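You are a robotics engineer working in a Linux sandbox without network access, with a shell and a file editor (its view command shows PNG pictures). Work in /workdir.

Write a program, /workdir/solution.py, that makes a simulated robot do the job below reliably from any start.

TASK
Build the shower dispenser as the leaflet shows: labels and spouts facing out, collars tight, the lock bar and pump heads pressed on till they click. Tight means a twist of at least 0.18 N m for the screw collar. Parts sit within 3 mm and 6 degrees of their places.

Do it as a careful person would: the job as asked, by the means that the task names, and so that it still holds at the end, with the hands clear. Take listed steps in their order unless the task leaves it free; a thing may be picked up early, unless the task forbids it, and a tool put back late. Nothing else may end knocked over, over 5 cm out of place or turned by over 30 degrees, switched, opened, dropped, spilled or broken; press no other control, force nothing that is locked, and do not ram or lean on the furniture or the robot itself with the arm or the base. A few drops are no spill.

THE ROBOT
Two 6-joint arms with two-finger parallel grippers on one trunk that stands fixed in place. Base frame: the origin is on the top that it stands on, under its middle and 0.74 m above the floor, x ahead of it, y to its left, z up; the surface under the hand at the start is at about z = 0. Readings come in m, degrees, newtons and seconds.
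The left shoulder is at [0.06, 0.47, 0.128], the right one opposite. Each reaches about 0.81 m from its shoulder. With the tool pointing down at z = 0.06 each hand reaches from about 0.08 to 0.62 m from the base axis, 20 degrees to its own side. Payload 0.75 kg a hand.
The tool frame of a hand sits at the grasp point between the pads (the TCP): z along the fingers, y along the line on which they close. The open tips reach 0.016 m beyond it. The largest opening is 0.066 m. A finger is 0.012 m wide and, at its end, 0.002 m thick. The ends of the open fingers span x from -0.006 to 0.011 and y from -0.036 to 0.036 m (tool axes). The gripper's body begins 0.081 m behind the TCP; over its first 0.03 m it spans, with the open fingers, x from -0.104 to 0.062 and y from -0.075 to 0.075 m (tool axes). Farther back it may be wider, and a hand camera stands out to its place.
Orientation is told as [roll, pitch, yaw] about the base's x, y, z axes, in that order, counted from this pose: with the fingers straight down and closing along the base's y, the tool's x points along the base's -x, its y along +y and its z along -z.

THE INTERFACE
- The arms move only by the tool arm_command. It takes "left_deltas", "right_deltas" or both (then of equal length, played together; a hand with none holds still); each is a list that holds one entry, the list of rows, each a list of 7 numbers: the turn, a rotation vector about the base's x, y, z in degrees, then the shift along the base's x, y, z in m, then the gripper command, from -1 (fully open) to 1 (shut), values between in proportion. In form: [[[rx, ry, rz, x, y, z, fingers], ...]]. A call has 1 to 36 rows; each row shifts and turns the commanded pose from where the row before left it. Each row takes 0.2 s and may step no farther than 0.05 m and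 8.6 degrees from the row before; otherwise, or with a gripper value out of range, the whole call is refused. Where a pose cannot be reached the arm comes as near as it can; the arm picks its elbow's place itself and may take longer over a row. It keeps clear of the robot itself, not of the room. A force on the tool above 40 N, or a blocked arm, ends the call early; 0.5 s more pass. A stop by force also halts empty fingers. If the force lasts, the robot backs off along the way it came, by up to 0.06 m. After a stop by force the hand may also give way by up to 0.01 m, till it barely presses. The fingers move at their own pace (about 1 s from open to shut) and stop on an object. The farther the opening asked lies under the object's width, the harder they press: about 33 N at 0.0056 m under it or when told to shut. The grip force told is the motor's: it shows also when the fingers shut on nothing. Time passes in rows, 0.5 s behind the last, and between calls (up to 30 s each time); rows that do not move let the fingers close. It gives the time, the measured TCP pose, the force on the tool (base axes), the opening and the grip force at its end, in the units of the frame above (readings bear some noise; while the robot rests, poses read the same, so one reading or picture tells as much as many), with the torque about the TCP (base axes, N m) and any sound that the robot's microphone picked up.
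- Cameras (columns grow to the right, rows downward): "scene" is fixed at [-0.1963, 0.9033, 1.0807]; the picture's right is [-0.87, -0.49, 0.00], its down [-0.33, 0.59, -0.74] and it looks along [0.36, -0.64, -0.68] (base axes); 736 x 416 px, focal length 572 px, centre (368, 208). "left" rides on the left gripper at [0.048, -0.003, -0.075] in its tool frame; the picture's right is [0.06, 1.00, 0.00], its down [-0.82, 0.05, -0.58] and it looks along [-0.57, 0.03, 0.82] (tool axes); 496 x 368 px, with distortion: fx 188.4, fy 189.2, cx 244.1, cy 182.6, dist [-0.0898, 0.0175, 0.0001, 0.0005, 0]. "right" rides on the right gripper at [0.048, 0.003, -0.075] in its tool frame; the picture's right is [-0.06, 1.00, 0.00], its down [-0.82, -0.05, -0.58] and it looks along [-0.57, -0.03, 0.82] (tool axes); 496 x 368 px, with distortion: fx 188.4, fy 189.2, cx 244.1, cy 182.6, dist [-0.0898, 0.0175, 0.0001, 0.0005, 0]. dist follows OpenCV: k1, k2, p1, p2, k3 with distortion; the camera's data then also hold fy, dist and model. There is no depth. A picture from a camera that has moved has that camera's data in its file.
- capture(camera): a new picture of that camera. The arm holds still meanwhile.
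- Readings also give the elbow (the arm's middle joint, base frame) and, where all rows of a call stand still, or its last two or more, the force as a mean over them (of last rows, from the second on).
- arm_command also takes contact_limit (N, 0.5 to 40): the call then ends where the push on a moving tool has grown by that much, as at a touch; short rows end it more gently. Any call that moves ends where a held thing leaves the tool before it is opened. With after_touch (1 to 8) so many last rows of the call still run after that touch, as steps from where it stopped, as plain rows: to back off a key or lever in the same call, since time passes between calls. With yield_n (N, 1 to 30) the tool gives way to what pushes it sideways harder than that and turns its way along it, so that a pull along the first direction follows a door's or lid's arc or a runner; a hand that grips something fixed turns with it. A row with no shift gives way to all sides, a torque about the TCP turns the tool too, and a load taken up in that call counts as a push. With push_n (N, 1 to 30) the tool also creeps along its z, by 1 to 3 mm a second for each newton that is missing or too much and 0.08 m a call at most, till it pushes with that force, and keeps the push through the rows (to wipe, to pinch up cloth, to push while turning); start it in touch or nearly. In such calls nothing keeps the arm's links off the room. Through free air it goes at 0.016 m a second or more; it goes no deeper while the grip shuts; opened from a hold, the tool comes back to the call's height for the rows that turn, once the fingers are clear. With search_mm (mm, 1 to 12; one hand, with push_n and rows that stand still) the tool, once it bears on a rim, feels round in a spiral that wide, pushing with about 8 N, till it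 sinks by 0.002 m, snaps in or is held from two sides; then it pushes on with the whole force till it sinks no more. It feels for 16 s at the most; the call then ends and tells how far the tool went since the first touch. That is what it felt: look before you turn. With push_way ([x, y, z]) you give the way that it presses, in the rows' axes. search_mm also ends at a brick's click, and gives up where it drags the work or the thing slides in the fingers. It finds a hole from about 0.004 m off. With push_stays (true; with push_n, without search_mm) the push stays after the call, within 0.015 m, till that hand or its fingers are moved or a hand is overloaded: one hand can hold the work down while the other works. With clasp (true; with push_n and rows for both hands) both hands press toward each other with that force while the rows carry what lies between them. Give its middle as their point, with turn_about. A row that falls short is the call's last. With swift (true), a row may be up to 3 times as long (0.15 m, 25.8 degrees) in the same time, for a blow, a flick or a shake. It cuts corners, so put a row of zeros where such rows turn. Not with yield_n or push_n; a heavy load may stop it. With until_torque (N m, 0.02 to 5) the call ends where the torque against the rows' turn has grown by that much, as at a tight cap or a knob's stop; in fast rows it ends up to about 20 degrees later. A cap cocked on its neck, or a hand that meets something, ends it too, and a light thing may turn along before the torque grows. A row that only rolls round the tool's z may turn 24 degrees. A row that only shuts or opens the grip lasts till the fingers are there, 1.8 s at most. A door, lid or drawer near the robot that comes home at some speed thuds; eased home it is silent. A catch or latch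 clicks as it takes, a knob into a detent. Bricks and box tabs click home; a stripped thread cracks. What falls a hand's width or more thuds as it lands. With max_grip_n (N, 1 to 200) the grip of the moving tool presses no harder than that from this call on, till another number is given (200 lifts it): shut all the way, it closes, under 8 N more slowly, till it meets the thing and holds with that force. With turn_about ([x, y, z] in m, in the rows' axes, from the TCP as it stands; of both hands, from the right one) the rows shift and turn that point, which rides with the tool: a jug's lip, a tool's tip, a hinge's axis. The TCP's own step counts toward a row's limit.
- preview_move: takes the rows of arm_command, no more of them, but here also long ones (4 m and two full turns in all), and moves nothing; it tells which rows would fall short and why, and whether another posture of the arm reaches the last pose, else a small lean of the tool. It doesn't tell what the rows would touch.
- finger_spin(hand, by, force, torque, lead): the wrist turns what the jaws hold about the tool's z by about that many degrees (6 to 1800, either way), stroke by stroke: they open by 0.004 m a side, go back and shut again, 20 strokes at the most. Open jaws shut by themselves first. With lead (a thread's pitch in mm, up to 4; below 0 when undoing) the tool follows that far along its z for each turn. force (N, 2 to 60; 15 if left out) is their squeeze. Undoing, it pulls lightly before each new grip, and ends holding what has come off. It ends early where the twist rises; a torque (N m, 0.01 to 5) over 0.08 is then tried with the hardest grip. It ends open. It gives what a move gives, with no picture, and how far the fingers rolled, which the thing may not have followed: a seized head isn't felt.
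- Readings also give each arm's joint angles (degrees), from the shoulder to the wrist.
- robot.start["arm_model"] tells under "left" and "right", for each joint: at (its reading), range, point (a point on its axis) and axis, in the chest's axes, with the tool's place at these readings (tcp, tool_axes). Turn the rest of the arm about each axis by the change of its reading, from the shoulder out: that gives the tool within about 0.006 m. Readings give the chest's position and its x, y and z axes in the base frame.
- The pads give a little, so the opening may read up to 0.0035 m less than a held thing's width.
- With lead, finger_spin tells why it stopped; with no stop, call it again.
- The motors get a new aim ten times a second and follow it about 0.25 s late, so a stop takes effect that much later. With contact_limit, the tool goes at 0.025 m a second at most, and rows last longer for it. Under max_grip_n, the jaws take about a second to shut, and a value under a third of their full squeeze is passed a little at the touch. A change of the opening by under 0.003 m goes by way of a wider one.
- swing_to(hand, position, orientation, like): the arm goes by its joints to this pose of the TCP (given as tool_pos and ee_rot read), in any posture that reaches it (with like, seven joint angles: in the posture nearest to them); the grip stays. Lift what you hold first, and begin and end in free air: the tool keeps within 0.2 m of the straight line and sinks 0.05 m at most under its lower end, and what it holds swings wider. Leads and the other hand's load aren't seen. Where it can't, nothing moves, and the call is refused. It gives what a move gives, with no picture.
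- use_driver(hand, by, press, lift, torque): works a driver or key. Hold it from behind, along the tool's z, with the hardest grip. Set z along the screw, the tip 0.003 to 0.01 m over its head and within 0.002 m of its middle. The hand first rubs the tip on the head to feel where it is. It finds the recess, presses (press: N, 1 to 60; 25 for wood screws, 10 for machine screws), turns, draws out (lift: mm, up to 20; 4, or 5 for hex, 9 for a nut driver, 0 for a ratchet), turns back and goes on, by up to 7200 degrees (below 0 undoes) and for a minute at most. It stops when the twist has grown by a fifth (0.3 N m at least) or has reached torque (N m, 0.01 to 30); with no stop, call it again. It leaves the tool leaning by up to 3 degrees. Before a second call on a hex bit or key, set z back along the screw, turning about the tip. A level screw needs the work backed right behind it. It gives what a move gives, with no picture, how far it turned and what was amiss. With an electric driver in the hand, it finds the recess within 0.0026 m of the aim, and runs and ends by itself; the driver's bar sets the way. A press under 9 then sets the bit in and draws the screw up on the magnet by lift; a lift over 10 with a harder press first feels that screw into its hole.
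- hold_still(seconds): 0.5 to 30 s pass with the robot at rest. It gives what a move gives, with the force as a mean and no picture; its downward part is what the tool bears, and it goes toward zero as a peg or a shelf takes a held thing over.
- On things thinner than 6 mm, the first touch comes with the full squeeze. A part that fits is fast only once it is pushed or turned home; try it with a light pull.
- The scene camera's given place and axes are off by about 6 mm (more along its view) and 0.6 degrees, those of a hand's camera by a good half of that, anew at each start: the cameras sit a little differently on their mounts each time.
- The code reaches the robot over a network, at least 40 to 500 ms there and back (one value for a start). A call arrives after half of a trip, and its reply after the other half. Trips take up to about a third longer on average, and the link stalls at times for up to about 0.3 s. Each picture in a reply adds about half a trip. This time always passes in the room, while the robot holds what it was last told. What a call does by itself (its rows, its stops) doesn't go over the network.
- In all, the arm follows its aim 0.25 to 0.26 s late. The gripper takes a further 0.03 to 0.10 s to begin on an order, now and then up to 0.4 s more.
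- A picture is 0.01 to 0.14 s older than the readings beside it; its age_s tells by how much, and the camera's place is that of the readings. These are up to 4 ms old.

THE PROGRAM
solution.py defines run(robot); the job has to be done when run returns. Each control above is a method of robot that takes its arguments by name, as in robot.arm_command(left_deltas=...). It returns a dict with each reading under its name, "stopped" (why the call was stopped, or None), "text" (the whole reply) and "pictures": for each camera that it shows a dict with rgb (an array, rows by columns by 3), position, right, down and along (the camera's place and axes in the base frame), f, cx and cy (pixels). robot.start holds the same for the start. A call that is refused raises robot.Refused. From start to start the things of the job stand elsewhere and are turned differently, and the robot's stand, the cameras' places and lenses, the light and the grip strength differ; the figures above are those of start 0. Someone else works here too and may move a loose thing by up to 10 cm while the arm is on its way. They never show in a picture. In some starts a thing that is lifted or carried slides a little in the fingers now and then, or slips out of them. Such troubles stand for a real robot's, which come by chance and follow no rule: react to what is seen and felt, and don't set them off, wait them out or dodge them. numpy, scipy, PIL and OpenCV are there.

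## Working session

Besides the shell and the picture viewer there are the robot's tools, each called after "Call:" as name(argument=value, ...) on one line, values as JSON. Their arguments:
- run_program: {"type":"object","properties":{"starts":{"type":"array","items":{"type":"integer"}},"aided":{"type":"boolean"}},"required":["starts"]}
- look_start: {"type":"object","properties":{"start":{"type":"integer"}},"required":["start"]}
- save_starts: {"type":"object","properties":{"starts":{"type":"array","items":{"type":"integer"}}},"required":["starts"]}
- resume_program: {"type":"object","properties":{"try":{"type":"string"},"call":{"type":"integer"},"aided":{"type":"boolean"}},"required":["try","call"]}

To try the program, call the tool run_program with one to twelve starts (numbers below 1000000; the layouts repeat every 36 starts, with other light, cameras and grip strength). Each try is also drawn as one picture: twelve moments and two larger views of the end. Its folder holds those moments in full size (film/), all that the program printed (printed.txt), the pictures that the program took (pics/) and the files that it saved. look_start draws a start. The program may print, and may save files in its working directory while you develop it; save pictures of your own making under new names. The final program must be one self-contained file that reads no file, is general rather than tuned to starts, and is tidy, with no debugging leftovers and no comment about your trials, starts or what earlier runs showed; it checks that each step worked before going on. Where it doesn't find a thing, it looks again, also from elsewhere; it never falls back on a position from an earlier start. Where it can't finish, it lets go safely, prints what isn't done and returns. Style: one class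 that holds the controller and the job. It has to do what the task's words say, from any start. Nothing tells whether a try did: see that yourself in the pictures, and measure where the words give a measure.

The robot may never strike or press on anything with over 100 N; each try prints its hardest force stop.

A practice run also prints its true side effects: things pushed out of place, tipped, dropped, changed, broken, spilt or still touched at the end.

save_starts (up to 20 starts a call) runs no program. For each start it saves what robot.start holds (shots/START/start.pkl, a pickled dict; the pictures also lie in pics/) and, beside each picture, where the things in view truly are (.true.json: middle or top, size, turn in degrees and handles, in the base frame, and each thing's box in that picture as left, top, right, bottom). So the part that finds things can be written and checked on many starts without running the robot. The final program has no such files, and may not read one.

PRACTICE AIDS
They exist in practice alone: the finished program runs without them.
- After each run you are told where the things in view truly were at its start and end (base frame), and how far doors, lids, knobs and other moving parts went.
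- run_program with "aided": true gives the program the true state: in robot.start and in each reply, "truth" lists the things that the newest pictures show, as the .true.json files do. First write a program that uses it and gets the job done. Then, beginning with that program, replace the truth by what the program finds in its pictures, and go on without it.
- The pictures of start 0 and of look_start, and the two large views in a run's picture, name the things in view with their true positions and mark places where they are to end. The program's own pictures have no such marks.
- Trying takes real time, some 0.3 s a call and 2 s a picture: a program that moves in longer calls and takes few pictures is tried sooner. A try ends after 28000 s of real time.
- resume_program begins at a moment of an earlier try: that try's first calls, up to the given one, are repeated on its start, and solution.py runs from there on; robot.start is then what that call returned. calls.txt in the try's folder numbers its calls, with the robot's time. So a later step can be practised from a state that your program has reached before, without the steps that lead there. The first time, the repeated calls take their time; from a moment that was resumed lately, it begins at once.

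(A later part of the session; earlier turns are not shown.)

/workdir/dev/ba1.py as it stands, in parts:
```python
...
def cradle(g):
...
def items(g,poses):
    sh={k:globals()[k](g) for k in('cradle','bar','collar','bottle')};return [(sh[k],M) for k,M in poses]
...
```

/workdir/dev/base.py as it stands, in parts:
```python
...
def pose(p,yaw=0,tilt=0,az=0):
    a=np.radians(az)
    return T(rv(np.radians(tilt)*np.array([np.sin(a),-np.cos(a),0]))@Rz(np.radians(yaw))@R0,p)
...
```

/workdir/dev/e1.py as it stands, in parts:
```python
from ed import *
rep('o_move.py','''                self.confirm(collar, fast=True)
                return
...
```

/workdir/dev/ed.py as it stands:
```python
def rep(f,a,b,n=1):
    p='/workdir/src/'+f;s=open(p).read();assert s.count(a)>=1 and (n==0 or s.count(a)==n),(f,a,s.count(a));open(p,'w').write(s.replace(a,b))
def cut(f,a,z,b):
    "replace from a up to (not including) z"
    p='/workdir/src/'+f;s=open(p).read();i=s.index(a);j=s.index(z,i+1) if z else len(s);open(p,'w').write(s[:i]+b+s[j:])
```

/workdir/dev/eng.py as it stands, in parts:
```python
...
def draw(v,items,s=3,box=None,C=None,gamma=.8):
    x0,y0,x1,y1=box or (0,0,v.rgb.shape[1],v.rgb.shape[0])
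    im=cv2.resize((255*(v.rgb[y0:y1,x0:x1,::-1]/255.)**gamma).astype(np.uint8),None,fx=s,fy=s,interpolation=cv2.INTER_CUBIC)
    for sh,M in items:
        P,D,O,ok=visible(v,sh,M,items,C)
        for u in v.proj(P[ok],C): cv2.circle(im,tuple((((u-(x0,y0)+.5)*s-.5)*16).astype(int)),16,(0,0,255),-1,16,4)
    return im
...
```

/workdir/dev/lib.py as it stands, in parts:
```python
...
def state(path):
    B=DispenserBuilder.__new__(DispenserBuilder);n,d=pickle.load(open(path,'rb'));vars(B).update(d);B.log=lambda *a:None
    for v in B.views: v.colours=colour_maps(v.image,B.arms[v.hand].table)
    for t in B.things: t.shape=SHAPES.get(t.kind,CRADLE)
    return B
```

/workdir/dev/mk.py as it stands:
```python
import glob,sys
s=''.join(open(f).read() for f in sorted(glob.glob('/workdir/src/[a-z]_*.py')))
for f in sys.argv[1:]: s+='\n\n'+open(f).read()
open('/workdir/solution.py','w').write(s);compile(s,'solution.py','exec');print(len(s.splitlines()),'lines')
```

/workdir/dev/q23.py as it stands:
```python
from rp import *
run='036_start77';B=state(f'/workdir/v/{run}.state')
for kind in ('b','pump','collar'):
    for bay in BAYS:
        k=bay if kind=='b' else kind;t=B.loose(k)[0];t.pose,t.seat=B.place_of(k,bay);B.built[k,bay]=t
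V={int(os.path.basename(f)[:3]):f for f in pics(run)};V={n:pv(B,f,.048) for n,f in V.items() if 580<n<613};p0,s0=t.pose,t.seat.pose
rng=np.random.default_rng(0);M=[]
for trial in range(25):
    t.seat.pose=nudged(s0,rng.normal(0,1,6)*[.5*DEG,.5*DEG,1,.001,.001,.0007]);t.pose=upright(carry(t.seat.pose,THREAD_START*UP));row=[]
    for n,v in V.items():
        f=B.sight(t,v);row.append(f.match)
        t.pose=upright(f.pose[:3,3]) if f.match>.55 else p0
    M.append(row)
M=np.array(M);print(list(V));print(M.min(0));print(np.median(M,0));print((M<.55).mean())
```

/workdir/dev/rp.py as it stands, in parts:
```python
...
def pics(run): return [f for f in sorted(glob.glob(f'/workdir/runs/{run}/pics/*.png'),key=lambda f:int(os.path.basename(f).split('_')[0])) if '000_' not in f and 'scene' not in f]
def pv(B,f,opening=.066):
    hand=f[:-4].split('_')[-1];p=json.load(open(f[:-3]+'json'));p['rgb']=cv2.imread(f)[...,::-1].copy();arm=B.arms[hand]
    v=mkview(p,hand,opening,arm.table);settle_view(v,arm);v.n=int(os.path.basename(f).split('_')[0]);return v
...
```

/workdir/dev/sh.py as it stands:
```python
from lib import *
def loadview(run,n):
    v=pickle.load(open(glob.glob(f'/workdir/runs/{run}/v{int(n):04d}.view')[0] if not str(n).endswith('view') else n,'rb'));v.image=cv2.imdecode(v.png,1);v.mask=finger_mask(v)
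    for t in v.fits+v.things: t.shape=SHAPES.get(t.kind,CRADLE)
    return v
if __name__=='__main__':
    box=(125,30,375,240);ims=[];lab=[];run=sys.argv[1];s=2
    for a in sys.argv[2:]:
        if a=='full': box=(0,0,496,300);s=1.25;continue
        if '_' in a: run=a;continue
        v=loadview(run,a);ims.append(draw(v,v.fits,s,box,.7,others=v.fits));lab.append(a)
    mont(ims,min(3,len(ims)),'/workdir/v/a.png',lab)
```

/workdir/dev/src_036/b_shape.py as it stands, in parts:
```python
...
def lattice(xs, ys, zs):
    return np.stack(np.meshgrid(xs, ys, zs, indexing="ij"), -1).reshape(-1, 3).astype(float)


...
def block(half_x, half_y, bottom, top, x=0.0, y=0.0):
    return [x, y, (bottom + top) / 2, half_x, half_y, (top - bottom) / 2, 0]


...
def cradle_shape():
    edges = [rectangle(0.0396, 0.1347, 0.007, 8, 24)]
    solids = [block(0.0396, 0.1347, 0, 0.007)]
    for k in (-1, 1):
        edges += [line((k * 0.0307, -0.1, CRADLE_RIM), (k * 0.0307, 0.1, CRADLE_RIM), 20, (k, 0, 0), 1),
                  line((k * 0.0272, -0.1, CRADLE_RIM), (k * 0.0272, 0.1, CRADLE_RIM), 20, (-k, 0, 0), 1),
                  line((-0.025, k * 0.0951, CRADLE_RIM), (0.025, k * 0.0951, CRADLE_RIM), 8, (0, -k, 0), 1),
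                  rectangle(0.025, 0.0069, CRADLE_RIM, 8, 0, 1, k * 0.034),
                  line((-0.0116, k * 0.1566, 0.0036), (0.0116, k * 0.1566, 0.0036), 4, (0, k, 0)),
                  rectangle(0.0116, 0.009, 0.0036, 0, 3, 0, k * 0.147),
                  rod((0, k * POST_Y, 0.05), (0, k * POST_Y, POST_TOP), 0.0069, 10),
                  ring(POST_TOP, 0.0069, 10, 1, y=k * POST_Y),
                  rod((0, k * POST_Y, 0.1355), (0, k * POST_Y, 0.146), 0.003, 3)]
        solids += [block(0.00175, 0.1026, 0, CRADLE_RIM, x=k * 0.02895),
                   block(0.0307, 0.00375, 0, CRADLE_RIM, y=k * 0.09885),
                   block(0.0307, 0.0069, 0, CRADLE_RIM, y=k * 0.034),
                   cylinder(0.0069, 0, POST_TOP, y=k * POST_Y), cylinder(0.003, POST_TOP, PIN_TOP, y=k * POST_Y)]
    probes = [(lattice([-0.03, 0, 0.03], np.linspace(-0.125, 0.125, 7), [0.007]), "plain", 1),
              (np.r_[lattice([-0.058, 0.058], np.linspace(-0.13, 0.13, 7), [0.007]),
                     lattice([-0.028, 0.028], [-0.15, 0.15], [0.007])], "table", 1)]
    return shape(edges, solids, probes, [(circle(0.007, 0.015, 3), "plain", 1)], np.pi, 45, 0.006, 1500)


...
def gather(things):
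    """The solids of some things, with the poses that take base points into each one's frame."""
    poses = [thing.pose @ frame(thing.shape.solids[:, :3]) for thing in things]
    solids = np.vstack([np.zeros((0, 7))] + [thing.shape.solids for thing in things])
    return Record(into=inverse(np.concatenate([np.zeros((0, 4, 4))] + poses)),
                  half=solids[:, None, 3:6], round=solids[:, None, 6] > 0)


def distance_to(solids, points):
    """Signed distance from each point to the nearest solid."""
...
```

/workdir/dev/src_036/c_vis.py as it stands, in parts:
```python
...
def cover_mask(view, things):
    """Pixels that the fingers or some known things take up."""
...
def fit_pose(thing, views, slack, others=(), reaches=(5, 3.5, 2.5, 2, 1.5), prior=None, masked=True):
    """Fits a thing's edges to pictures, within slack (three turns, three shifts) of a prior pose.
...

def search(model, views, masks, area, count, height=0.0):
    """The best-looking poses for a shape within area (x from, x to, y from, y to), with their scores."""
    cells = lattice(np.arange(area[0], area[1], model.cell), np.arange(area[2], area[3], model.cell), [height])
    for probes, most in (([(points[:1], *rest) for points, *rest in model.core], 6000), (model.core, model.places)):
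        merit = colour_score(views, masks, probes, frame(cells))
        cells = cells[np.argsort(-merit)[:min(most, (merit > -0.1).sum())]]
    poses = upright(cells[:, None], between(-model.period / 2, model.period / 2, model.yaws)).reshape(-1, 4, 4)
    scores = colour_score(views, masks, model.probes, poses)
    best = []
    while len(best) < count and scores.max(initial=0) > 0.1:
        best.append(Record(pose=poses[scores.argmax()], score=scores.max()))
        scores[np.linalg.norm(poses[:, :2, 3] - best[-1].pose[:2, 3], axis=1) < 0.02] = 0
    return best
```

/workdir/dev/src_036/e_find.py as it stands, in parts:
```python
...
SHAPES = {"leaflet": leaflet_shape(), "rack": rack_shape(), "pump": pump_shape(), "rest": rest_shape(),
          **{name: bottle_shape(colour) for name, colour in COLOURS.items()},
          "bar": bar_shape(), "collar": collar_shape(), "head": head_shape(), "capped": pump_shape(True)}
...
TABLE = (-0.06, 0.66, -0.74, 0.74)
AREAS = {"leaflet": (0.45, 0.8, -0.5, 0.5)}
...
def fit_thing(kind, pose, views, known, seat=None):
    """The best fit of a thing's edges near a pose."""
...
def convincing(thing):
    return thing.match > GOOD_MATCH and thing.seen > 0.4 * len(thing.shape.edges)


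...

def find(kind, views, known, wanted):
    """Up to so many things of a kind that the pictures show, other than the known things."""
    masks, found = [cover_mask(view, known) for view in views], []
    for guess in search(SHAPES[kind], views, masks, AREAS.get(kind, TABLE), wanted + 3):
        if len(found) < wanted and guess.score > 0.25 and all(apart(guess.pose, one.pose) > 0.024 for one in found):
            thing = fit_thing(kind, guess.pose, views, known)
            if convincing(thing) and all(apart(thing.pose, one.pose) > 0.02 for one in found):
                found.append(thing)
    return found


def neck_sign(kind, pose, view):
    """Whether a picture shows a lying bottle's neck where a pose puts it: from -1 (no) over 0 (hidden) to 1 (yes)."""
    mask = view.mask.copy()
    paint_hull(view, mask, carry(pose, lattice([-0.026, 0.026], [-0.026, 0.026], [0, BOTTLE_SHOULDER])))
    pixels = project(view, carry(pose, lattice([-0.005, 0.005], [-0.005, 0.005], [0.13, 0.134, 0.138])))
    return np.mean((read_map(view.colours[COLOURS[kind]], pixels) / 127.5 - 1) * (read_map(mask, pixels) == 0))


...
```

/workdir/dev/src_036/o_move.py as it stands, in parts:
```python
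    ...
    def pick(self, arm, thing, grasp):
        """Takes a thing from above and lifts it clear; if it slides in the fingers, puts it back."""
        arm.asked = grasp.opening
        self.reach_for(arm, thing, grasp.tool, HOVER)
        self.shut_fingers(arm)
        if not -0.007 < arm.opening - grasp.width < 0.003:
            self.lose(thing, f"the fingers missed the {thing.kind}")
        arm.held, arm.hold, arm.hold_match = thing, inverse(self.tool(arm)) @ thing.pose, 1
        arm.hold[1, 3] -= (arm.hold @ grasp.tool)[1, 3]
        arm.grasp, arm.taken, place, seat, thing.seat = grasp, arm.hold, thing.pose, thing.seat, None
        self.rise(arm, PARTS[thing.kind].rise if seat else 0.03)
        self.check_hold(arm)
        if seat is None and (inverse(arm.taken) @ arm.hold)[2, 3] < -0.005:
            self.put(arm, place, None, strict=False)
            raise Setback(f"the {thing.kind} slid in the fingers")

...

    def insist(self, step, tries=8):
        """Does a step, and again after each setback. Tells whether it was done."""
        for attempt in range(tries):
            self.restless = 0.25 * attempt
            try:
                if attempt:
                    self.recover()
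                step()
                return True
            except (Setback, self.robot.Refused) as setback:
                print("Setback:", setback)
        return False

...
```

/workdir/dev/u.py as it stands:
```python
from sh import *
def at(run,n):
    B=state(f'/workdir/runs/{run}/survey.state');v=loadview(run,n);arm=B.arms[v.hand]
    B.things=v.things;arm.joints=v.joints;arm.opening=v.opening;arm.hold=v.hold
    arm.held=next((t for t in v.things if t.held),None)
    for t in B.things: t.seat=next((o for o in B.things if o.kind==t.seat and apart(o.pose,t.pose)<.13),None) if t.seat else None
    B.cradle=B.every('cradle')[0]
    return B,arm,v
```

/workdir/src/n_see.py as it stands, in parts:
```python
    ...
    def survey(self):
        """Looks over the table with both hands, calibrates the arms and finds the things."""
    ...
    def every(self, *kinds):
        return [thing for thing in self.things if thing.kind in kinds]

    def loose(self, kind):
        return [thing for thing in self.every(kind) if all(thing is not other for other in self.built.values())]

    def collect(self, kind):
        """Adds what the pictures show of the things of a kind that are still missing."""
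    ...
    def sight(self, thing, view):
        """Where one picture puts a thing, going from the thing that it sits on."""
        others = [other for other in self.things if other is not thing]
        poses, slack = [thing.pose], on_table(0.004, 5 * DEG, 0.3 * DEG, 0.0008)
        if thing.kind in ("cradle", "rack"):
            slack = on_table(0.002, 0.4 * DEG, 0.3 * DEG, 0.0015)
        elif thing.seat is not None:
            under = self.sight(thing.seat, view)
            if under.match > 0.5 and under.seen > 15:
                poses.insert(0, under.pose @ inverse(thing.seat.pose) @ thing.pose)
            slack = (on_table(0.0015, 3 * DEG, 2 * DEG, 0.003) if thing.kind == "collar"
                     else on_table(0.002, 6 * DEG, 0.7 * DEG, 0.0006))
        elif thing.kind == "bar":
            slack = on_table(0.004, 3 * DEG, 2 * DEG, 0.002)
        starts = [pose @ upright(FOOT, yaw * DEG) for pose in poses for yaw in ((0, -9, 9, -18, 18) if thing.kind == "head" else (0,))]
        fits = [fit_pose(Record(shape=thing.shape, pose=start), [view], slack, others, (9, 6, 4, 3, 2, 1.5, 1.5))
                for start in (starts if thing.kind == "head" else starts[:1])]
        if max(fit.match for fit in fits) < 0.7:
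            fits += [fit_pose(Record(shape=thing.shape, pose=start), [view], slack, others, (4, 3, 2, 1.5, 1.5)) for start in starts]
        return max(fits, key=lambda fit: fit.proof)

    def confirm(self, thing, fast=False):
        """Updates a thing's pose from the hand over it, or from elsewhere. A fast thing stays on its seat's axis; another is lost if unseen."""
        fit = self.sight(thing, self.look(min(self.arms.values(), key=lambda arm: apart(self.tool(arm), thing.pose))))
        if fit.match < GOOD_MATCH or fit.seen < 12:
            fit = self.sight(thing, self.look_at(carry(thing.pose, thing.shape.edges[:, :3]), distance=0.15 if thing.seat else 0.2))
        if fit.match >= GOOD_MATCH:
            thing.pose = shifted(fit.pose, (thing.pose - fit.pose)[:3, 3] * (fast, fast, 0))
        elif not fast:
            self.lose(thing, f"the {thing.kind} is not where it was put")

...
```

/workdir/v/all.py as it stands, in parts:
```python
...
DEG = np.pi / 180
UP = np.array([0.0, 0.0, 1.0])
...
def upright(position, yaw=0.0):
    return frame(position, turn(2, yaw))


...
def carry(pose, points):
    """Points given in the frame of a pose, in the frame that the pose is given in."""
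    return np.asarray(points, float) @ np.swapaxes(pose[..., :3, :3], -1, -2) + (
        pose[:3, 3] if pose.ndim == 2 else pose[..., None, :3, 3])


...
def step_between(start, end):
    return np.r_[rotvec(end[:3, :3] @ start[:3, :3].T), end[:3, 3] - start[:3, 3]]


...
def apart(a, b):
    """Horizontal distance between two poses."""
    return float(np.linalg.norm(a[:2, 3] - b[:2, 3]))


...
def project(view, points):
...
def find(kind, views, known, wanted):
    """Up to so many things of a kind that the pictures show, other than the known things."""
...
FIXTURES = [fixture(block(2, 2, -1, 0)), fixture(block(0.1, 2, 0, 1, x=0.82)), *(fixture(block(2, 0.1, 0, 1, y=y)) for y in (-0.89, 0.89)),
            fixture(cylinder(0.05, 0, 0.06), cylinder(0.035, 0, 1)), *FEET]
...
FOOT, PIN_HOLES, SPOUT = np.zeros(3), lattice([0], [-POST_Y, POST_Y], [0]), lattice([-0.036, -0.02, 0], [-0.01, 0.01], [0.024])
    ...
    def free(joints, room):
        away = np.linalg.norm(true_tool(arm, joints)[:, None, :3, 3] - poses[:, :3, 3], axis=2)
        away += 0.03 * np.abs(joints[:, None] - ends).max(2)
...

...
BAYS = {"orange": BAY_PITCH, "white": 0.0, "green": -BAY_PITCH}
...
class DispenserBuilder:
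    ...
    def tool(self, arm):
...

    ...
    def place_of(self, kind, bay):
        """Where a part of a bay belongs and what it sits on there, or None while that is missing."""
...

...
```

```bash
cd /workdir/dev; cat > q24.py <<'E'
from rp import *
run='036_start77';B=state(f'/workdir/v/{run}.state')
F={int(os.path.basename(f)[:3]):f for f in pics(run)};c=carry(B.cradle.pose,(0,BAYS['green'],0))
print([(n,v.hand[0],round(v.tool[2,3]*1e3)) for n,f in F.items() if n>80 for v in [pv(B,f)] if np.linalg.norm((v.tool[:3,3]-c)[:2])<.045])
E
python3 q24.py; grep -n "collar" ../runs/036_start78/printed.txt;  grep -h -B3 -A1 "SETBACK the collar is not where it was" ../runs/03*/log.txt | cut -c1-150 | head -40
```

```text
[(188, 'r', 205), (190, 'r', 203), (200, 'r', 178), (209, 'r', 204), (321, 'r', 311), (323, 'r', 306), (333, 'r', 265), (352, 'r', 218), (550, 'r', 218), (552, 'r', 215), (561, 'r', 185), (582, 'r', 210), (584, 'r', 185), (586, 'r', 177), (591, 'r', 227), (593, 'r', 182), (600, 'r', 185), (602, 'r', 177), (607, 'r', 210), (609, 'r', 182), (612, 'r', 176), (617, 'r', 157), (625, 'r', 155), (632, 'r', 154), (641, 'r', 151), (651, 'r', 188), (707, 'r', 200)]
2:Setback: the collar is not where it was
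423 sight/confirm collar m0.81/49 [ 0.3 -1.   0. ] [-0.5 -0.2 -0.4] T [0.3, 0.068, 0.146] y-17 t0 z0.137 136.9
423 MOVE collar right 0.2 l10 y40 z11.5 l10 y60 z11.5  t 710
427 sight/reach_for collar m0.00/64 [ 0. -0. -0.] [0. 0. 0.] T [0.449, -0.273, 0.009] y-120 t0 z0.0 0.2
427 SETBACK the collar is not where it was 720.8
430 look_at seek
--
557 add collar [ 254.4 -373.5    0.3] 0 0 m0.97/130 T [0.412, -0.255, 0.009] y87 t0 z0.0
557 MOVE collar right 0.0 l-0 y350 z11.5 l-0 y70 z11.5  t 1010
562 sight/reach_for collar m0.00/64 [-0. -0.  0.] [-0.1  0.1 -0. ] T [0.412, -0.255, 0.009] y87 t0 z0.0 0.3
562 SETBACK the collar is not where it was 1031.3
565 look_at seek
--
638 add collar [ 254.1 -373.9    0.1] 0 0 m0.96/128 T [0.412, -0.255, 0.009] y87 t0 z0.0
638 MOVE collar right 0.0 l-0 y340 z11.5 l-0 y70 z11.5  t 1187
643 sight/reach_for collar m0.00/64 [ 0. -0.  0.] [-0.2 -0.3 -0. ] T [0.412, -0.255, 0.009] y87 t0 z0.0 0.1
643 SETBACK the collar is not where it was 1206.1
646 look_at seek
--
558 sight/confirm collar m0.93/40 [-0.6 -0.5 -4.3] [-0.5 -0.2 -0.5] T [0.3, 0.1, 0.146] y87 t0 z0.137 136.6
558 MOVE collar right 1.0 l-20 y330 z11.5 l-20 y200 z11.5  t 905
563 sight/reach_for collar m0.01/48 [-0.  0.  0.] [0.5 0.6 0. ] T [0.455, -0.335, 0.009] y135 t0 z0.0 0.6
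563 SETBACK the collar is not where it was 917.7
566 look_at seek
--
525 add collar [ 253.8 -373.9    0.1] 0 0 m0.97/124 T [0.412, -0.255, 0.009] y87 t0 z0.0
525 MOVE collar right 0.0 l-0 y340 z11.5 l-0 y70 z11.5  t 995
530 sight/reach_for collar m0.00/64 [ 0.  0. -0.] [ 0.1 -0.   0. ] T [0.412, -0.255, 0.009] y87 t0 z0.0 0.1
530 SETBACK the collar is not where it was 1015.6
533 look_at seek
--
461 sight/confirm collar m0.84/43 [ 0.4 -0.3 -3. ] [-0.3  0.1 -0.2] T [0.3, 0.168, 0.146] y106 t0 z0.137 137.1
461 MOVE collar right 2.3 l-30 y140 z11.5 l-30 y270 z11.5  t 713
467 sight/reach_for collar m0.01/46 [-0.  0.  0.] [0.7 0.2 0. ] T [0.385, -0.205, 0.009] y-18 t0 z0.0 -0.1
467 SETBACK the collar is not where it was 725.3
470 look_at seek
--
304 sight/confirm pump m0.85/59 [-0.1 -0.2 -1.5] [ 0.2 -1.  -0. ] T [0.302, -0.068, 0.107] y-45 t0 z0.024 149.0
304 MOVE collar left 0.9 l-20 y210 z11.5 l-20 y20 z11.5  t 451
309 sight/reach_for collar m0.00/57 [0. 0. 0.] [0. 0. 0.] T [0.162, 0.04, 0.009] y-39 t0 z0.0 0.1
309 SETBACK the collar is not where it was 463.3
```

```bash
cd /workdir/dev; cat > q24.py <<'E'
from rp import *
run='036_start77';B=state(f'/workdir/v/{run}.state')
F={int(os.path.basename(f)[:3]):f for f in pics(run)};K=np.repeat([1/DEG,1e3],3)
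for kind,n,op in (('b',209,.044),('pump',352,.032),('collar',582,.052)):
    for bay in BAYS:
        k=bay if kind=='b' else kind;t=B.loose(k)[0];t.pose,t.seat=B.place_of(k,bay);B.built[k,bay]=t
    f=B.sight(t,pv(B,F[n],op));print(k,f.match,step_between(t.pose,f.pose)*K);t.pose=f.pose
t.pose=upright(t.pose[:3,3])
for n in (584,586,593,600,602):
    v=pv(B,F[n],.048);x=t
    while x is not None:
        f=B.sight(x,v);print(n,x.kind,'%.2f/%d'%(f.match,f.seen),step_between(x.pose,f.pose)*K);x=x.seat
    f=B.sight(t,v);t.pose=upright(f.pose[:3,3]) if f.match>.55 else t.pose
E
SRC=/workdir/dev/src_036 python3 q24.py
```

```text
green 0.8760944752206803 [-0.15 -0.06  0.14  0.56  0.02  0.27]
pump 0.8532333438732114 [-0.18  0.42  0.49  0.18  1.56 -0.19]
collar 0.9644276715226003 [ 0.04  0.26 -1.14 -1.31 -2.58 -0.68]
584 collar 0.73/50 [-0.08  0.19 -0.39 -0.22 -0.58  0.23]
584 pump 0.69/32 [ 0.44 -0.43 -0.39 -1.36 -3.27  0.42]
584 green 0.68/35 [ 0.53 -0.19 -0.31 -0.45 -0.36  0.3 ]
584 cradle 0.88/136 [ 0.15 -0.16 -0.04  0.2  -0.22  0.42]
586 collar 0.34/49 [-0.47  0.61  0.04 -0.67 -0.64  1.05]
586 pump 0.76/32 [ 0.48 -0.25  0.04 -1.98 -3.35  0.63]
586 green 0.70/35 [ 0.4  -0.23  0.06 -0.78 -0.77  0.51]
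586 cradle 0.87/129 [ 0.15 -0.17 -0.03 -0.07 -0.31  0.63]
593 collar 0.51/50 [-0.29 -0.13 -0.36 -0.51 -0.47  0.34]
593 pump 0.81/32 [ 0.37 -0.51 -0.35 -1.56 -3.4   0.39]
593 green 0.70/35 [ 0.46 -0.29 -0.3  -0.3  -0.68  0.29]
593 cradle 0.87/135 [ 0.17 -0.19 -0.04  0.15 -0.28  0.49]
600 collar 0.50/48 [-0.49  0.66 -0.26 -0.8  -0.47  0.32]
600 pump 0.68/32 [ 0.39 -0.49 -0.26 -2.06 -3.46  0.3 ]
600 green 0.74/35 [ 0.35 -0.25 -0.19 -0.66 -0.87  0.15]
600 cradle 0.84/142 [ 0.15 -0.18 -0.02 -0.11 -0.38  0.27]
602 collar 0.38/47 [-0.31  0.15  0.   -0.38 -0.22  0.24]
602 pump 0.82/32 [ 0.44 -0.24 -0.01 -1.83 -3.21  0.5 ]
602 green 0.68/35 [ 0.49 -0.14  0.01 -0.76 -0.47  0.35]
602 cradle 0.88/131 [ 0.16 -0.18 -0.02  0.1  -0.11  0.48]
```

```bash
cd /workdir/dev; cat > e.py <<'E'
from ed import *
cut('n_see.py','        starts = [pose @ upright(FOOT, yaw * DEG)','    def confirm(','''        yaws = np.array((0, -9, 9, -18, 18) if thing.kind == "head" else (0,)) * DEG
        return max((fit_pose(Record(shape=thing.shape, pose=pose @ upright(FOOT, yaw)), [view], slack, others, (9, 6, 4, 3, 2, 1.5, 1.5))
                    for pose in poses for yaw in yaws), key=lambda fit: fit.proof)

''')
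rep('b_shape.py','solids = [block(0.0396, 0.1347, 0, 0.007)]','solids = [block(0.0396, 0.1347, 0, 0.007), block(0.0116, 0.1566, 0, 0.0036)]')
rep('c_vis.py','''def search(model, views, masks, area, count, height=0.0):
    """The best-looking poses for a shape within area (x from, x to, y from, y to), with their scores."""
    cells = lattice(np.arange(area[0], area[1], model.cell), np.arange(area[2], area[3], model.cell), [height])
''','''def search(model, views, masks, area, count, beside=()):
    """The best-looking poses for a shape within area (x from, x to, y from, y to) and beside some things, with their scores."""
    cells = lattice(np.arange(area[0], area[1], model.cell), np.arange(area[2], area[3], model.cell), [0])
    for thing in beside:
        cells = cells[distance_to(gather([thing]), cells + 0.003 * UP) > 0.006]
''')
rep('e_find.py','''    for guess in search(SHAPES[kind], views, masks, AREAS.get(kind, TABLE), wanted + 3):''','''    for guess in search(SHAPES[kind], views, masks, AREAS.get(kind, TABLE), wanted + 4, known if kind in ("collar", "head") else ()):''')
rep('o_move.py','''        arm.hold[1, 3] -= (arm.hold @ grasp.tool)[1, 3]
''','''        arm.hold[1, 3] -= (arm.hold @ grasp.tool)[1, 3]
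        self.views = [Record(**{**vars(view), "mask": cover_mask(view, [thing])}) for view in self.views]
''')
E
python3 e.py; python3 q24.py | grep collar; python3 q23.py; grep -n "search(" ../src/*.py | cut -c1-170; grep -n "^def gather" -A22 ../src/b_shape.py
```

```text
collar 0.942733665318179 [ 0.04  0.29 -1.09 -1.44 -2.56 -0.94]
584 collar 0.80/53 [ 0.18  0.03 -0.   -0.09 -0.47  0.24]
586 collar 0.77/54 [ 0.03  0.    0.   -0.16 -0.17 -0.  ]
593 collar 0.73/54 [-0.09  0.43  0.    0.03 -0.01 -0.08]
600 collar 0.85/55 [-0.05 -0.24  0.   -0.05  0.05 -0.05]
602 collar 0.83/54 [-0.12  0.17 -0.    0.08  0.16 -0.1 ]
[582, 584, 586, 591, 593, 598, 600, 602, 607, 609, 612]
[0.89 0.74 0.77 0.87 0.73 0.88 0.87 0.83 0.87 0.74 0.73]
[0.9  0.8  0.8  0.89 0.77 0.92 0.89 0.86 0.9  0.76 0.78]
0.0
../src/c_vis.py:196:def search(model, views, masks, area, count, beside=()):
../src/d_cal.py:108:    sightings = [sight_cradle(view, [one.pose for one in search(CRADLE, [view], [view.mask], CRADLE_AREA, 3) if one.score > 0.3])
../src/e_find.py:76:    for guess in search(SHAPES[kind], views, masks, AREAS.get(kind, TABLE), wanted + 4, known if kind in ("collar", "head") else ()):
../src/e_find.py:95:    for guess in search(FALLEN[kind], views, [cover_mask(view, known) for view in views], TABLE, 2):
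234:def gather(things):
235-    """The solids of some things, with the poses that take base points into each one's frame."""
236-    poses = [thing.pose @ frame(thing.shape.solids[:, :3]) for thing in things]
237-    solids = np.vstack([np.zeros((0, 7))] + [thing.shape.solids for thing in things])
238-    return Record(into=inverse(np.concatenate([np.zeros((0, 4, 4))] + poses)),
239-                  half=solids[:, None, 3:6], round=solids[:, None, 6] > 0)
240-
241-
242-def distance_to(solids, points):
243-    """Signed distance from each point to the nearest solid."""
244-    local = carry(solids.into, points)
245-    over = np.abs(local) - solids.half
246-    radial = np.hypot(local[..., 0], local[..., 1]) - solids.half[..., 0]
247-    over[..., 0] = np.where(solids.round, radial, over[..., 0])
248-    over[..., 1] = np.where(solids.round, -1, over[..., 1])
249-    outside = np.maximum(over, 0)
250-    gap = np.sqrt(np.einsum("snk,snk->sn", outside, outside))
251-    gap += np.minimum(np.maximum(np.maximum(over[..., 0], over[..., 1]), over[..., 2]), 0)
252-    return gap.min(0, initial=1.0)
253-
254-
255-def hidden_by(solids, eye, points, skin=0.0004):
256-    """Which points a solid hides from the eye."""
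```

```bash
cd /workdir/dev; for k in head collar bar green white orange; do echo $k $(cat ../runs/02[7-9]*/log.txt ../runs/03[0-5]*/log.txt | grep -E "^[0-9]+ add $k " | grep -o ' m[01]\.[0-9]*/[0-9]*' | sort | head -12); done
cat > q25.py <<'E'
from u import *
for run in sys.argv[1:]:
    B=state(f'/workdir/runs/{run}/survey.state' if run<'036' else f'/workdir/v/{run}.state');out=[];true=[]
    for i,v in enumerate(B.views):
        if i%2==hash(run)%2: continue
        for kind in ('head','collar'):
            for x in find(kind,[v],[t for t in B.things if t.kind!=kind],4):
                if min(apart(x.pose,t.pose) for t in B.every(kind))<.012: true+=[round(float(x.match),2)]*(kind=='head')
                else: out.append('%s(%.0f %.0f)%.2f/%d'%(kind,*x.pose[:2,3]*1e3,x.match,x.seen))
    print(run,len(B.every('head','collar')),'false',*out,'true heads',sorted(true)[:7],len(true),flush=True)
E
(timeout 550 python3 q25.py 036_start77 034_start4 034_start10 033_start31 033_start43 033_start32 & timeout 550 python3 q25.py 034_start17 034_start22 034_start27 033_start51 033_start65 033_start33; wait)
```

```text
head m0.68/69 m0.72/483 m0.75/270 m0.75/312 m0.75/365 m0.75/509 m0.76/312 m0.76/313 m0.76/328 m0.76/411 m0.77/417 m0.78/491
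collar m0.70/511 m0.72/465 m0.77/298 m0.78/294 m0.83/211 m0.86/418 m0.87/419 m0.87/431 m0.87/482 m0.88/384 m0.88/386 m0.88/510
bar m0.62/97 m0.76/836 m0.78/120 m0.80/729 m0.82/563 m0.84/612 m0.85/569 m0.86/665 m0.86/665 m0.87/660 m0.87/752 m0.87/784
green m0.62/64 m0.66/74 m0.67/467 m0.69/475 m0.69/67 m0.70/303 m0.70/478 m0.70/500 m0.70/68 m0.71/453 m0.71/66 m0.72/392
white m0.71/384 m0.72/399 m0.73/377 m0.73/378 m0.74/370 m0.74/382 m0.74/449 m0.75/386 m0.75/389 m0.75/454 m0.76/311 m0.76/379
orange m0.56/477 m0.68/380 m0.70/380 m0.74/315 m0.76/504 m0.77/427 m0.77/437 m0.77/485 m0.78/339 m0.78/365 m0.78/500 m0.79/280
034_start17 6 false head(221 48)0.55/68 head(178 -202)0.61/32 true heads [0.67, 0.86, 0.87, 0.9, 0.92, 0.92, 0.93] 17
036_start77 5 false head(-1 41)0.57/60 head(-30 24)0.64/38 head(-7 38)0.56/68 collar(271 -596)0.63/38 true heads [0.67, 0.76, 0.8, 0.88, 0.89, 0.89, 0.93] 10
034_start22 6 false head(187 186)0.63/67 head(70 -241)0.58/68 head(-14 37)0.67/67 head(298 329)0.58/40 head(58 -120)0.62/68 collar(401 -108)0.59/35 head(21 35)0.60/68 collar(-8 35)0.57/67 head(50 -123)0.63/47 true heads [0.78, 0.79, 0.79, 0.83, 0.87, 0.9, 0.9] 11
034_start4 6 false head(307 255)0.57/41 head(373 -135)0.58/34 head(28 29)0.61/61 head(20 34)0.58/65 head(16 -43)0.56/68 true heads [0.82, 0.82, 0.83, 0.88, 0.9, 0.92, 0.93] 12
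034_start10 6 false head(293 298)0.59/67 head(326 -175)0.72/34 true heads [0.81, 0.82, 0.82, 0.87, 0.89, 0.9, 0.91] 20
034_start27 5 false head(300 156)0.64/66 head(-23 34)0.56/67 head(21 37)0.57/66 head(280 101)0.59/57 head(33 -30)0.64/65 head(402 -98)0.62/67 collar(204 -155)0.70/67 head(282 101)0.57/62 head(17 -47)0.59/66 head(402 -107)0.69/46 head(34 26)0.65/66 head(234 -534)0.85/70 collar(234 -529)0.60/66 head(285 106)0.59/62 head(235 -533)0.91/61 true heads [0.82, 0.83, 0.91, 0.93, 0.93, 0.96, 0.98] 9
033_start31 6 false head(-7 39)0.63/69 head(261 -307)0.65/55 true heads [0.8, 0.86, 0.87, 0.88, 0.89, 0.89, 0.9] 12
033_start51 6 false head(4 41)0.55/68 head(27 -22)0.60/67 head(26 25)0.57/65 collar(176 -192)0.75/53 head(23 29)0.64/66 true heads [0.76, 0.76, 0.78, 0.84, 0.86, 0.94, 0.95] 7
033_start65 6 false collar(131 169)0.58/49 head(335 -65)0.81/33 head(-12 37)0.65/69 head(497 -187)0.67/32 head(485 -7)0.57/67 collar(513 -173)0.66/53 true heads [0.75, 0.87, 0.88, 0.89, 0.89, 0.9, 0.93] 16
033_start43 6 false collar(265 354)0.59/40 head(33 -25)0.64/66 head(33 29)0.56/66 head(3 -43)0.62/68 head(23 34)0.59/67 head(23 35)0.63/67 head(-28 -35)0.57/68 head(212 -343)0.63/58 true heads [0.77, 0.79, 0.8, 0.81, 0.83, 0.86, 0.88] 9
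033_start33 6 false head(-3 39)0.60/69 head(-23 -36)0.64/68 head(221 -104)0.60/59 true heads [0.77, 0.79, 0.85, 0.87, 0.89, 0.94, 0.94] 11
033_start32 6 false head(319 311)0.57/48 head(7 37)0.55/69 head(19 -36)0.57/66 head(213 543)0.55/52 head(-26 -40)0.56/69 head(418 -115)0.61/47 head(29 25)0.60/65 true heads [0.69, 0.75, 0.88, 0.89, 0.91, 0.92, 0.94] 13
```

```bash
cd /workdir/dev; cat > e.py <<'E'
from ed import *
cut('e_find.py','def find(kind','def neck_sign(','''def find(kind, views, known, wanted):
    """Up to so many things of a kind that the pictures show, other than the known things.

    Much looks a little like a small part, so that must stand free and match the better, the less is seen of it.
    """
    masks, found, small = [cover_mask(view, known) for view in views], [], kind in ("collar", "head")
    for guess in search(SHAPES[kind], views, masks, AREAS.get(kind, TABLE), wanted + 4, known + FIXTURES[1:] if small else ()):
        if len(found) < wanted and guess.score > 0.25 and all(apart(guess.pose, one.pose) > 0.024 for one in found):
            thing = fit_thing(kind, guess.pose, views, known)
            if (convincing(thing) and (not small or thing.match > 0.6 + 8 / thing.seen)
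                    and all(apart(thing.pose, one.pose) > 0.02 for one in found)):
                found.append(thing)
    return found


''')
rep('o_move.py','def insist(self, step, tries=8):','def insist(self, step, tries=10):')
E
python3 e.py
cat > q26.py <<'E'
from u import *
for run in sys.argv[1:]:
    try: B=state(f'/workdir/runs/{run}/survey.state' if run<'036' else f'/workdir/v/{run}.state')
    except Exception as e: continue
    old=B.every('head','collar');B.things=[t for t in B.things if t.kind not in('head','collar')];B.last_seen={};t0=time.time()
    for k in ('collar','head'): B.collect(k)
    new=B.every('head','collar');d=max(min(apart(a.pose,b.pose) for b in new) for a in old)
    print(run[1:3]+'/'+run[9:],len(old),len(new),'%.1f'%(d*1e3),'m%.2f'%min(t.match for t in new),end='; ',flush=True)
E
R=$(cd ../runs; ls -d 02[78]_* 03[0134]_* | awk -F_ '!s[$2]++'); A=$(echo $R | tr ' ' '\n' | awk 'NR%2'); Bq=$(echo $R | tr ' ' '\n' | awk 'NR%2==0')
(timeout 550 python3 q26.py 036_start77 034_start27 $A > /tmp/a.txt & timeout 550 python3 q26.py $Bq > /tmp/b.txt; wait); cat /tmp/a.txt /tmp/b.txt
```

```text
36/77 5 6 0.0 m0.84; 34/27 5 6 0.0 m0.88; 27/10 6 6 0.0 m0.90; 27/14 6 6 0.0 m0.91; 27/16 6 6 0.0 m0.85; 27/18 6 6 0.0 m0.83; 28/19 6 6 0.0 m0.80; 28/23 6 6 0.0 m0.79; 30/21 5 6 0.0 m0.86; 30/25 6 6 0.0 m0.82; 30/27 6 6 0.0 m0.83; 31/30 6 6 0.0 m0.81; 31/32 6 6 0.0 m0.76; 31/34 6 6 0.0 m0.87; 33/43 6 6 0.0 m0.79; 33/51 6 6 0.0 m0.75; 33/65 6 6 0.0 m0.88; 34/22 6 6 0.0 m0.76; 27/12 6 6 0.0 m0.87; 27/15 6 6 0.0 m0.80; 27/17 6 6 0.0 m0.83; 27/7 6 6 0.0 m0.82; 28/20 6 6 0.0 m0.80; 28/29 6 6 0.0 m0.91; 30/24 6 6 0.0 m0.72; 30/26 6 6 0.0 m0.85; 30/28 6 6 0.0 m0.90; 31/31 6 6 0.0 m0.86; 31/33 6 6 0.0 m0.81; 31/35 6 6 0.0 m0.88; 33/46 6 6 0.0 m0.92; 33/59 6 6 0.0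 m0.82; 34/1 6 6 0.0 m0.82; 34/4 6 6 0.0 m0.77; 
```

```bash
cd /workdir/dev; cat > q27.py <<'E'
from u import *
for run in sys.argv[1:]:
    B=state(f'/workdir/runs/{run}/survey.state' if run<'036' else f'/workdir/v/{run}.state');out=[];true=[]
    for i,v in enumerate(B.views):
        if i%2==hash(run)%2: continue
        for kind in (*BAYS,'bar'):
            for x in find(kind,[v],[t for t in B.things if t.kind!=kind],1):
                d=apart(x.pose,B.every(kind)[0].pose)
                if d<.008: true+=[round(float(x.match),2)]
                else: out.append('%s(d%.0f)%.2f/%d'%(kind,d*1e3,x.match,x.seen))
    print(run,'false',*out,'true',sorted(true)[:5],len(true),flush=True)
E
(timeout 550 python3 q27.py 036_start77 034_start4 034_start10 033_start31 > /tmp/a.txt & timeout 550 python3 q27.py 034_start17 034_start22 034_start27 033_start51 > /tmp/b.txt; wait); cat /tmp/a.txt /tmp/b.txt
```

```text
036_start77 false green(d38)0.56/63 true [0.59, 0.62, 0.77, 0.78, 0.78] 13
034_start4 false orange(d14)0.57/66 true [0.56, 0.7, 0.75, 0.78, 0.81] 14
034_start10 false white(d20)0.59/75 true [0.66, 0.76, 0.77, 0.78, 0.79] 9
033_start31 false green(d24)0.59/62 true [0.56, 0.67, 0.74, 0.76, 0.79] 16
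034_start17 false true [0.72, 0.81, 0.85, 0.85, 0.88] 11
034_start22 false true [0.78, 0.81, 0.83, 0.84, 0.88] 7
034_start27 false true [0.73, 0.74, 0.78, 0.79, 0.79] 13
033_start51 false true [0.72, 0.79, 0.81, 0.82, 0.83] 16
```

```bash
cd /workdir/dev; cat > e.py <<'E'
from ed import *
rep('e_find.py','Much looks a little like a small part, so that must stand free and match the better, the less is seen of it.','A thing must match the better, the less is seen of it. Much looks a little like a small part, so that must also stand free.')
rep('e_find.py','(not small or thing.match > 0.6 + 8 / thing.seen)','thing.match > (0.6 if small else 0.52) + 8 / thing.seen')
E
python3 e.py; (python3 rp.py 036_start74 >/tmp/a.txt & python3 rp.py 036_start78 > /tmp/b.txt; wait); head -3 /tmp/a.txt; wc -l /tmp/a.txt /tmp/b.txt; cat > q21.py <<'E'
from rp import *
run=sys.argv[1];B=state(f'/workdir/v/{run}.state')
def crop(v,p,r=45,s=3,things=()):
    u=np.clip(project(v,p).astype(int),r,np.array([496,368])-r);return draw(v,list(things),s,(u[0]-r,u[1]-r,u[0]+r,u[1]+r),.7)
for bay in BAYS:
    c=carry(B.cradle.pose,(0,BAYS[bay],0))
    print(bay,[(v.n,v.hand[0],*np.round((v.tool[:3,3]-c)*1e3).astype(int).tolist(),round(v.joints[5]/DEG)) for f in pics(run)[60:] for v in [pv(B,f)] if np.linalg.norm((v.tool[:3,3]-c)[:2])<.03 and v.tool[2,3]<.2])
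E
python3 q21.py 036_start74
```

```text
left [ 0.36  0.13  0.6  -0.59 -0.41 -2.54] [-0.    0.02 -0.11 -2.3   0.49 -1.26]
right [-0.19  0.33  0.07  1.53 -1.03  1.63] [ 0.2   0.04  0.06  2.85  1.89 -5.85]
cradle [251.07 -48.88   0.  ] 0 m1.00/0
  19 /tmp/a.txt
  19 /tmp/b.txt
  38 total
orange [(392, 'r', -1, 2, 188, -3), (445, 'l', 2, -2, 176, -124), (447, 'l', 1, 0, 171, -124), (452, 'l', 2, -2, 156, -124), (464, 'l', 2, -2, 157, -119), (474, 'l', 4, 2, 157, -125), (482, 'l', -1, 1, 158, -131), (492, 'l', 1, 1, 156, -125), (502, 'l', 0, 3, 153, -124), (515, 'l', 1, 0, 154, -124), (534, 'l', 0, 1, 178, -125), (536, 'l', 1, 2, 172, -124), (542, 'l', 1, 2, 150, -134), (557, 'l', 1, 2, 185, -130)]
white [(592, 'r', 0, 2, 189, 5), (611, 'r', 1, -2, 182, -126), (613, 'r', 1, -1, 177, -126), (619, 'r', 1, -2, 157, -126), (625, 'r', 1, -1, 153, -126), (638, 'r', 0, -2, 156, -126), (647, 'r', 0, 1, 153, 80), (660, 'r', 3, -2, 189, 98), (806, 'l', -1, 3, 186, -156)]
green [(685, 'r', 3, 4, 186, -1), (699, 'r', 1, 1, 185, -125), (701, 'r', 2, 0, 176, -125), (706, 'r', 1, 0, 157, -125), (713, 'r', 1, 1, 157, -125), (723, 'r', 0, 0, 158, -125), (730, 'r', 0, 0, 151, 80), (739, 'r', 2, -2, 187, 94)]
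```

```bash
cd /workdir; python3 dev/mk.py dev/dbg.py; cat dev/st.py
```

```text
2029 lines
"collar strokes: python3 st.py 02[78]"
import sys,glob,re,numpy as np
for d in sorted(glob.glob(f'/workdir/runs/{sys.argv[1]}_start*/log.txt')):
    o=[]
    for l in open(d):
        m=re.match(r'\d+ roll (\S+) (\S+) \[(.*?)\] \[(.*?)\] tq (\S+)',l)
        if m and float(m[1])>0:
            s=np.array(m[3].split(),float);o.append('%s%s/%s/%.0f'%('' if float(m[1])>100 else 't',m[2],m[5].replace('0.','.'),np.linalg.norm(s[:2])))
        if ' MOVE collar' in l and o: print(d.split('start')[1][:2],' '.join(o));o=[]
    if o: print(d.split('start')[1][:2],' '.join(o))
```

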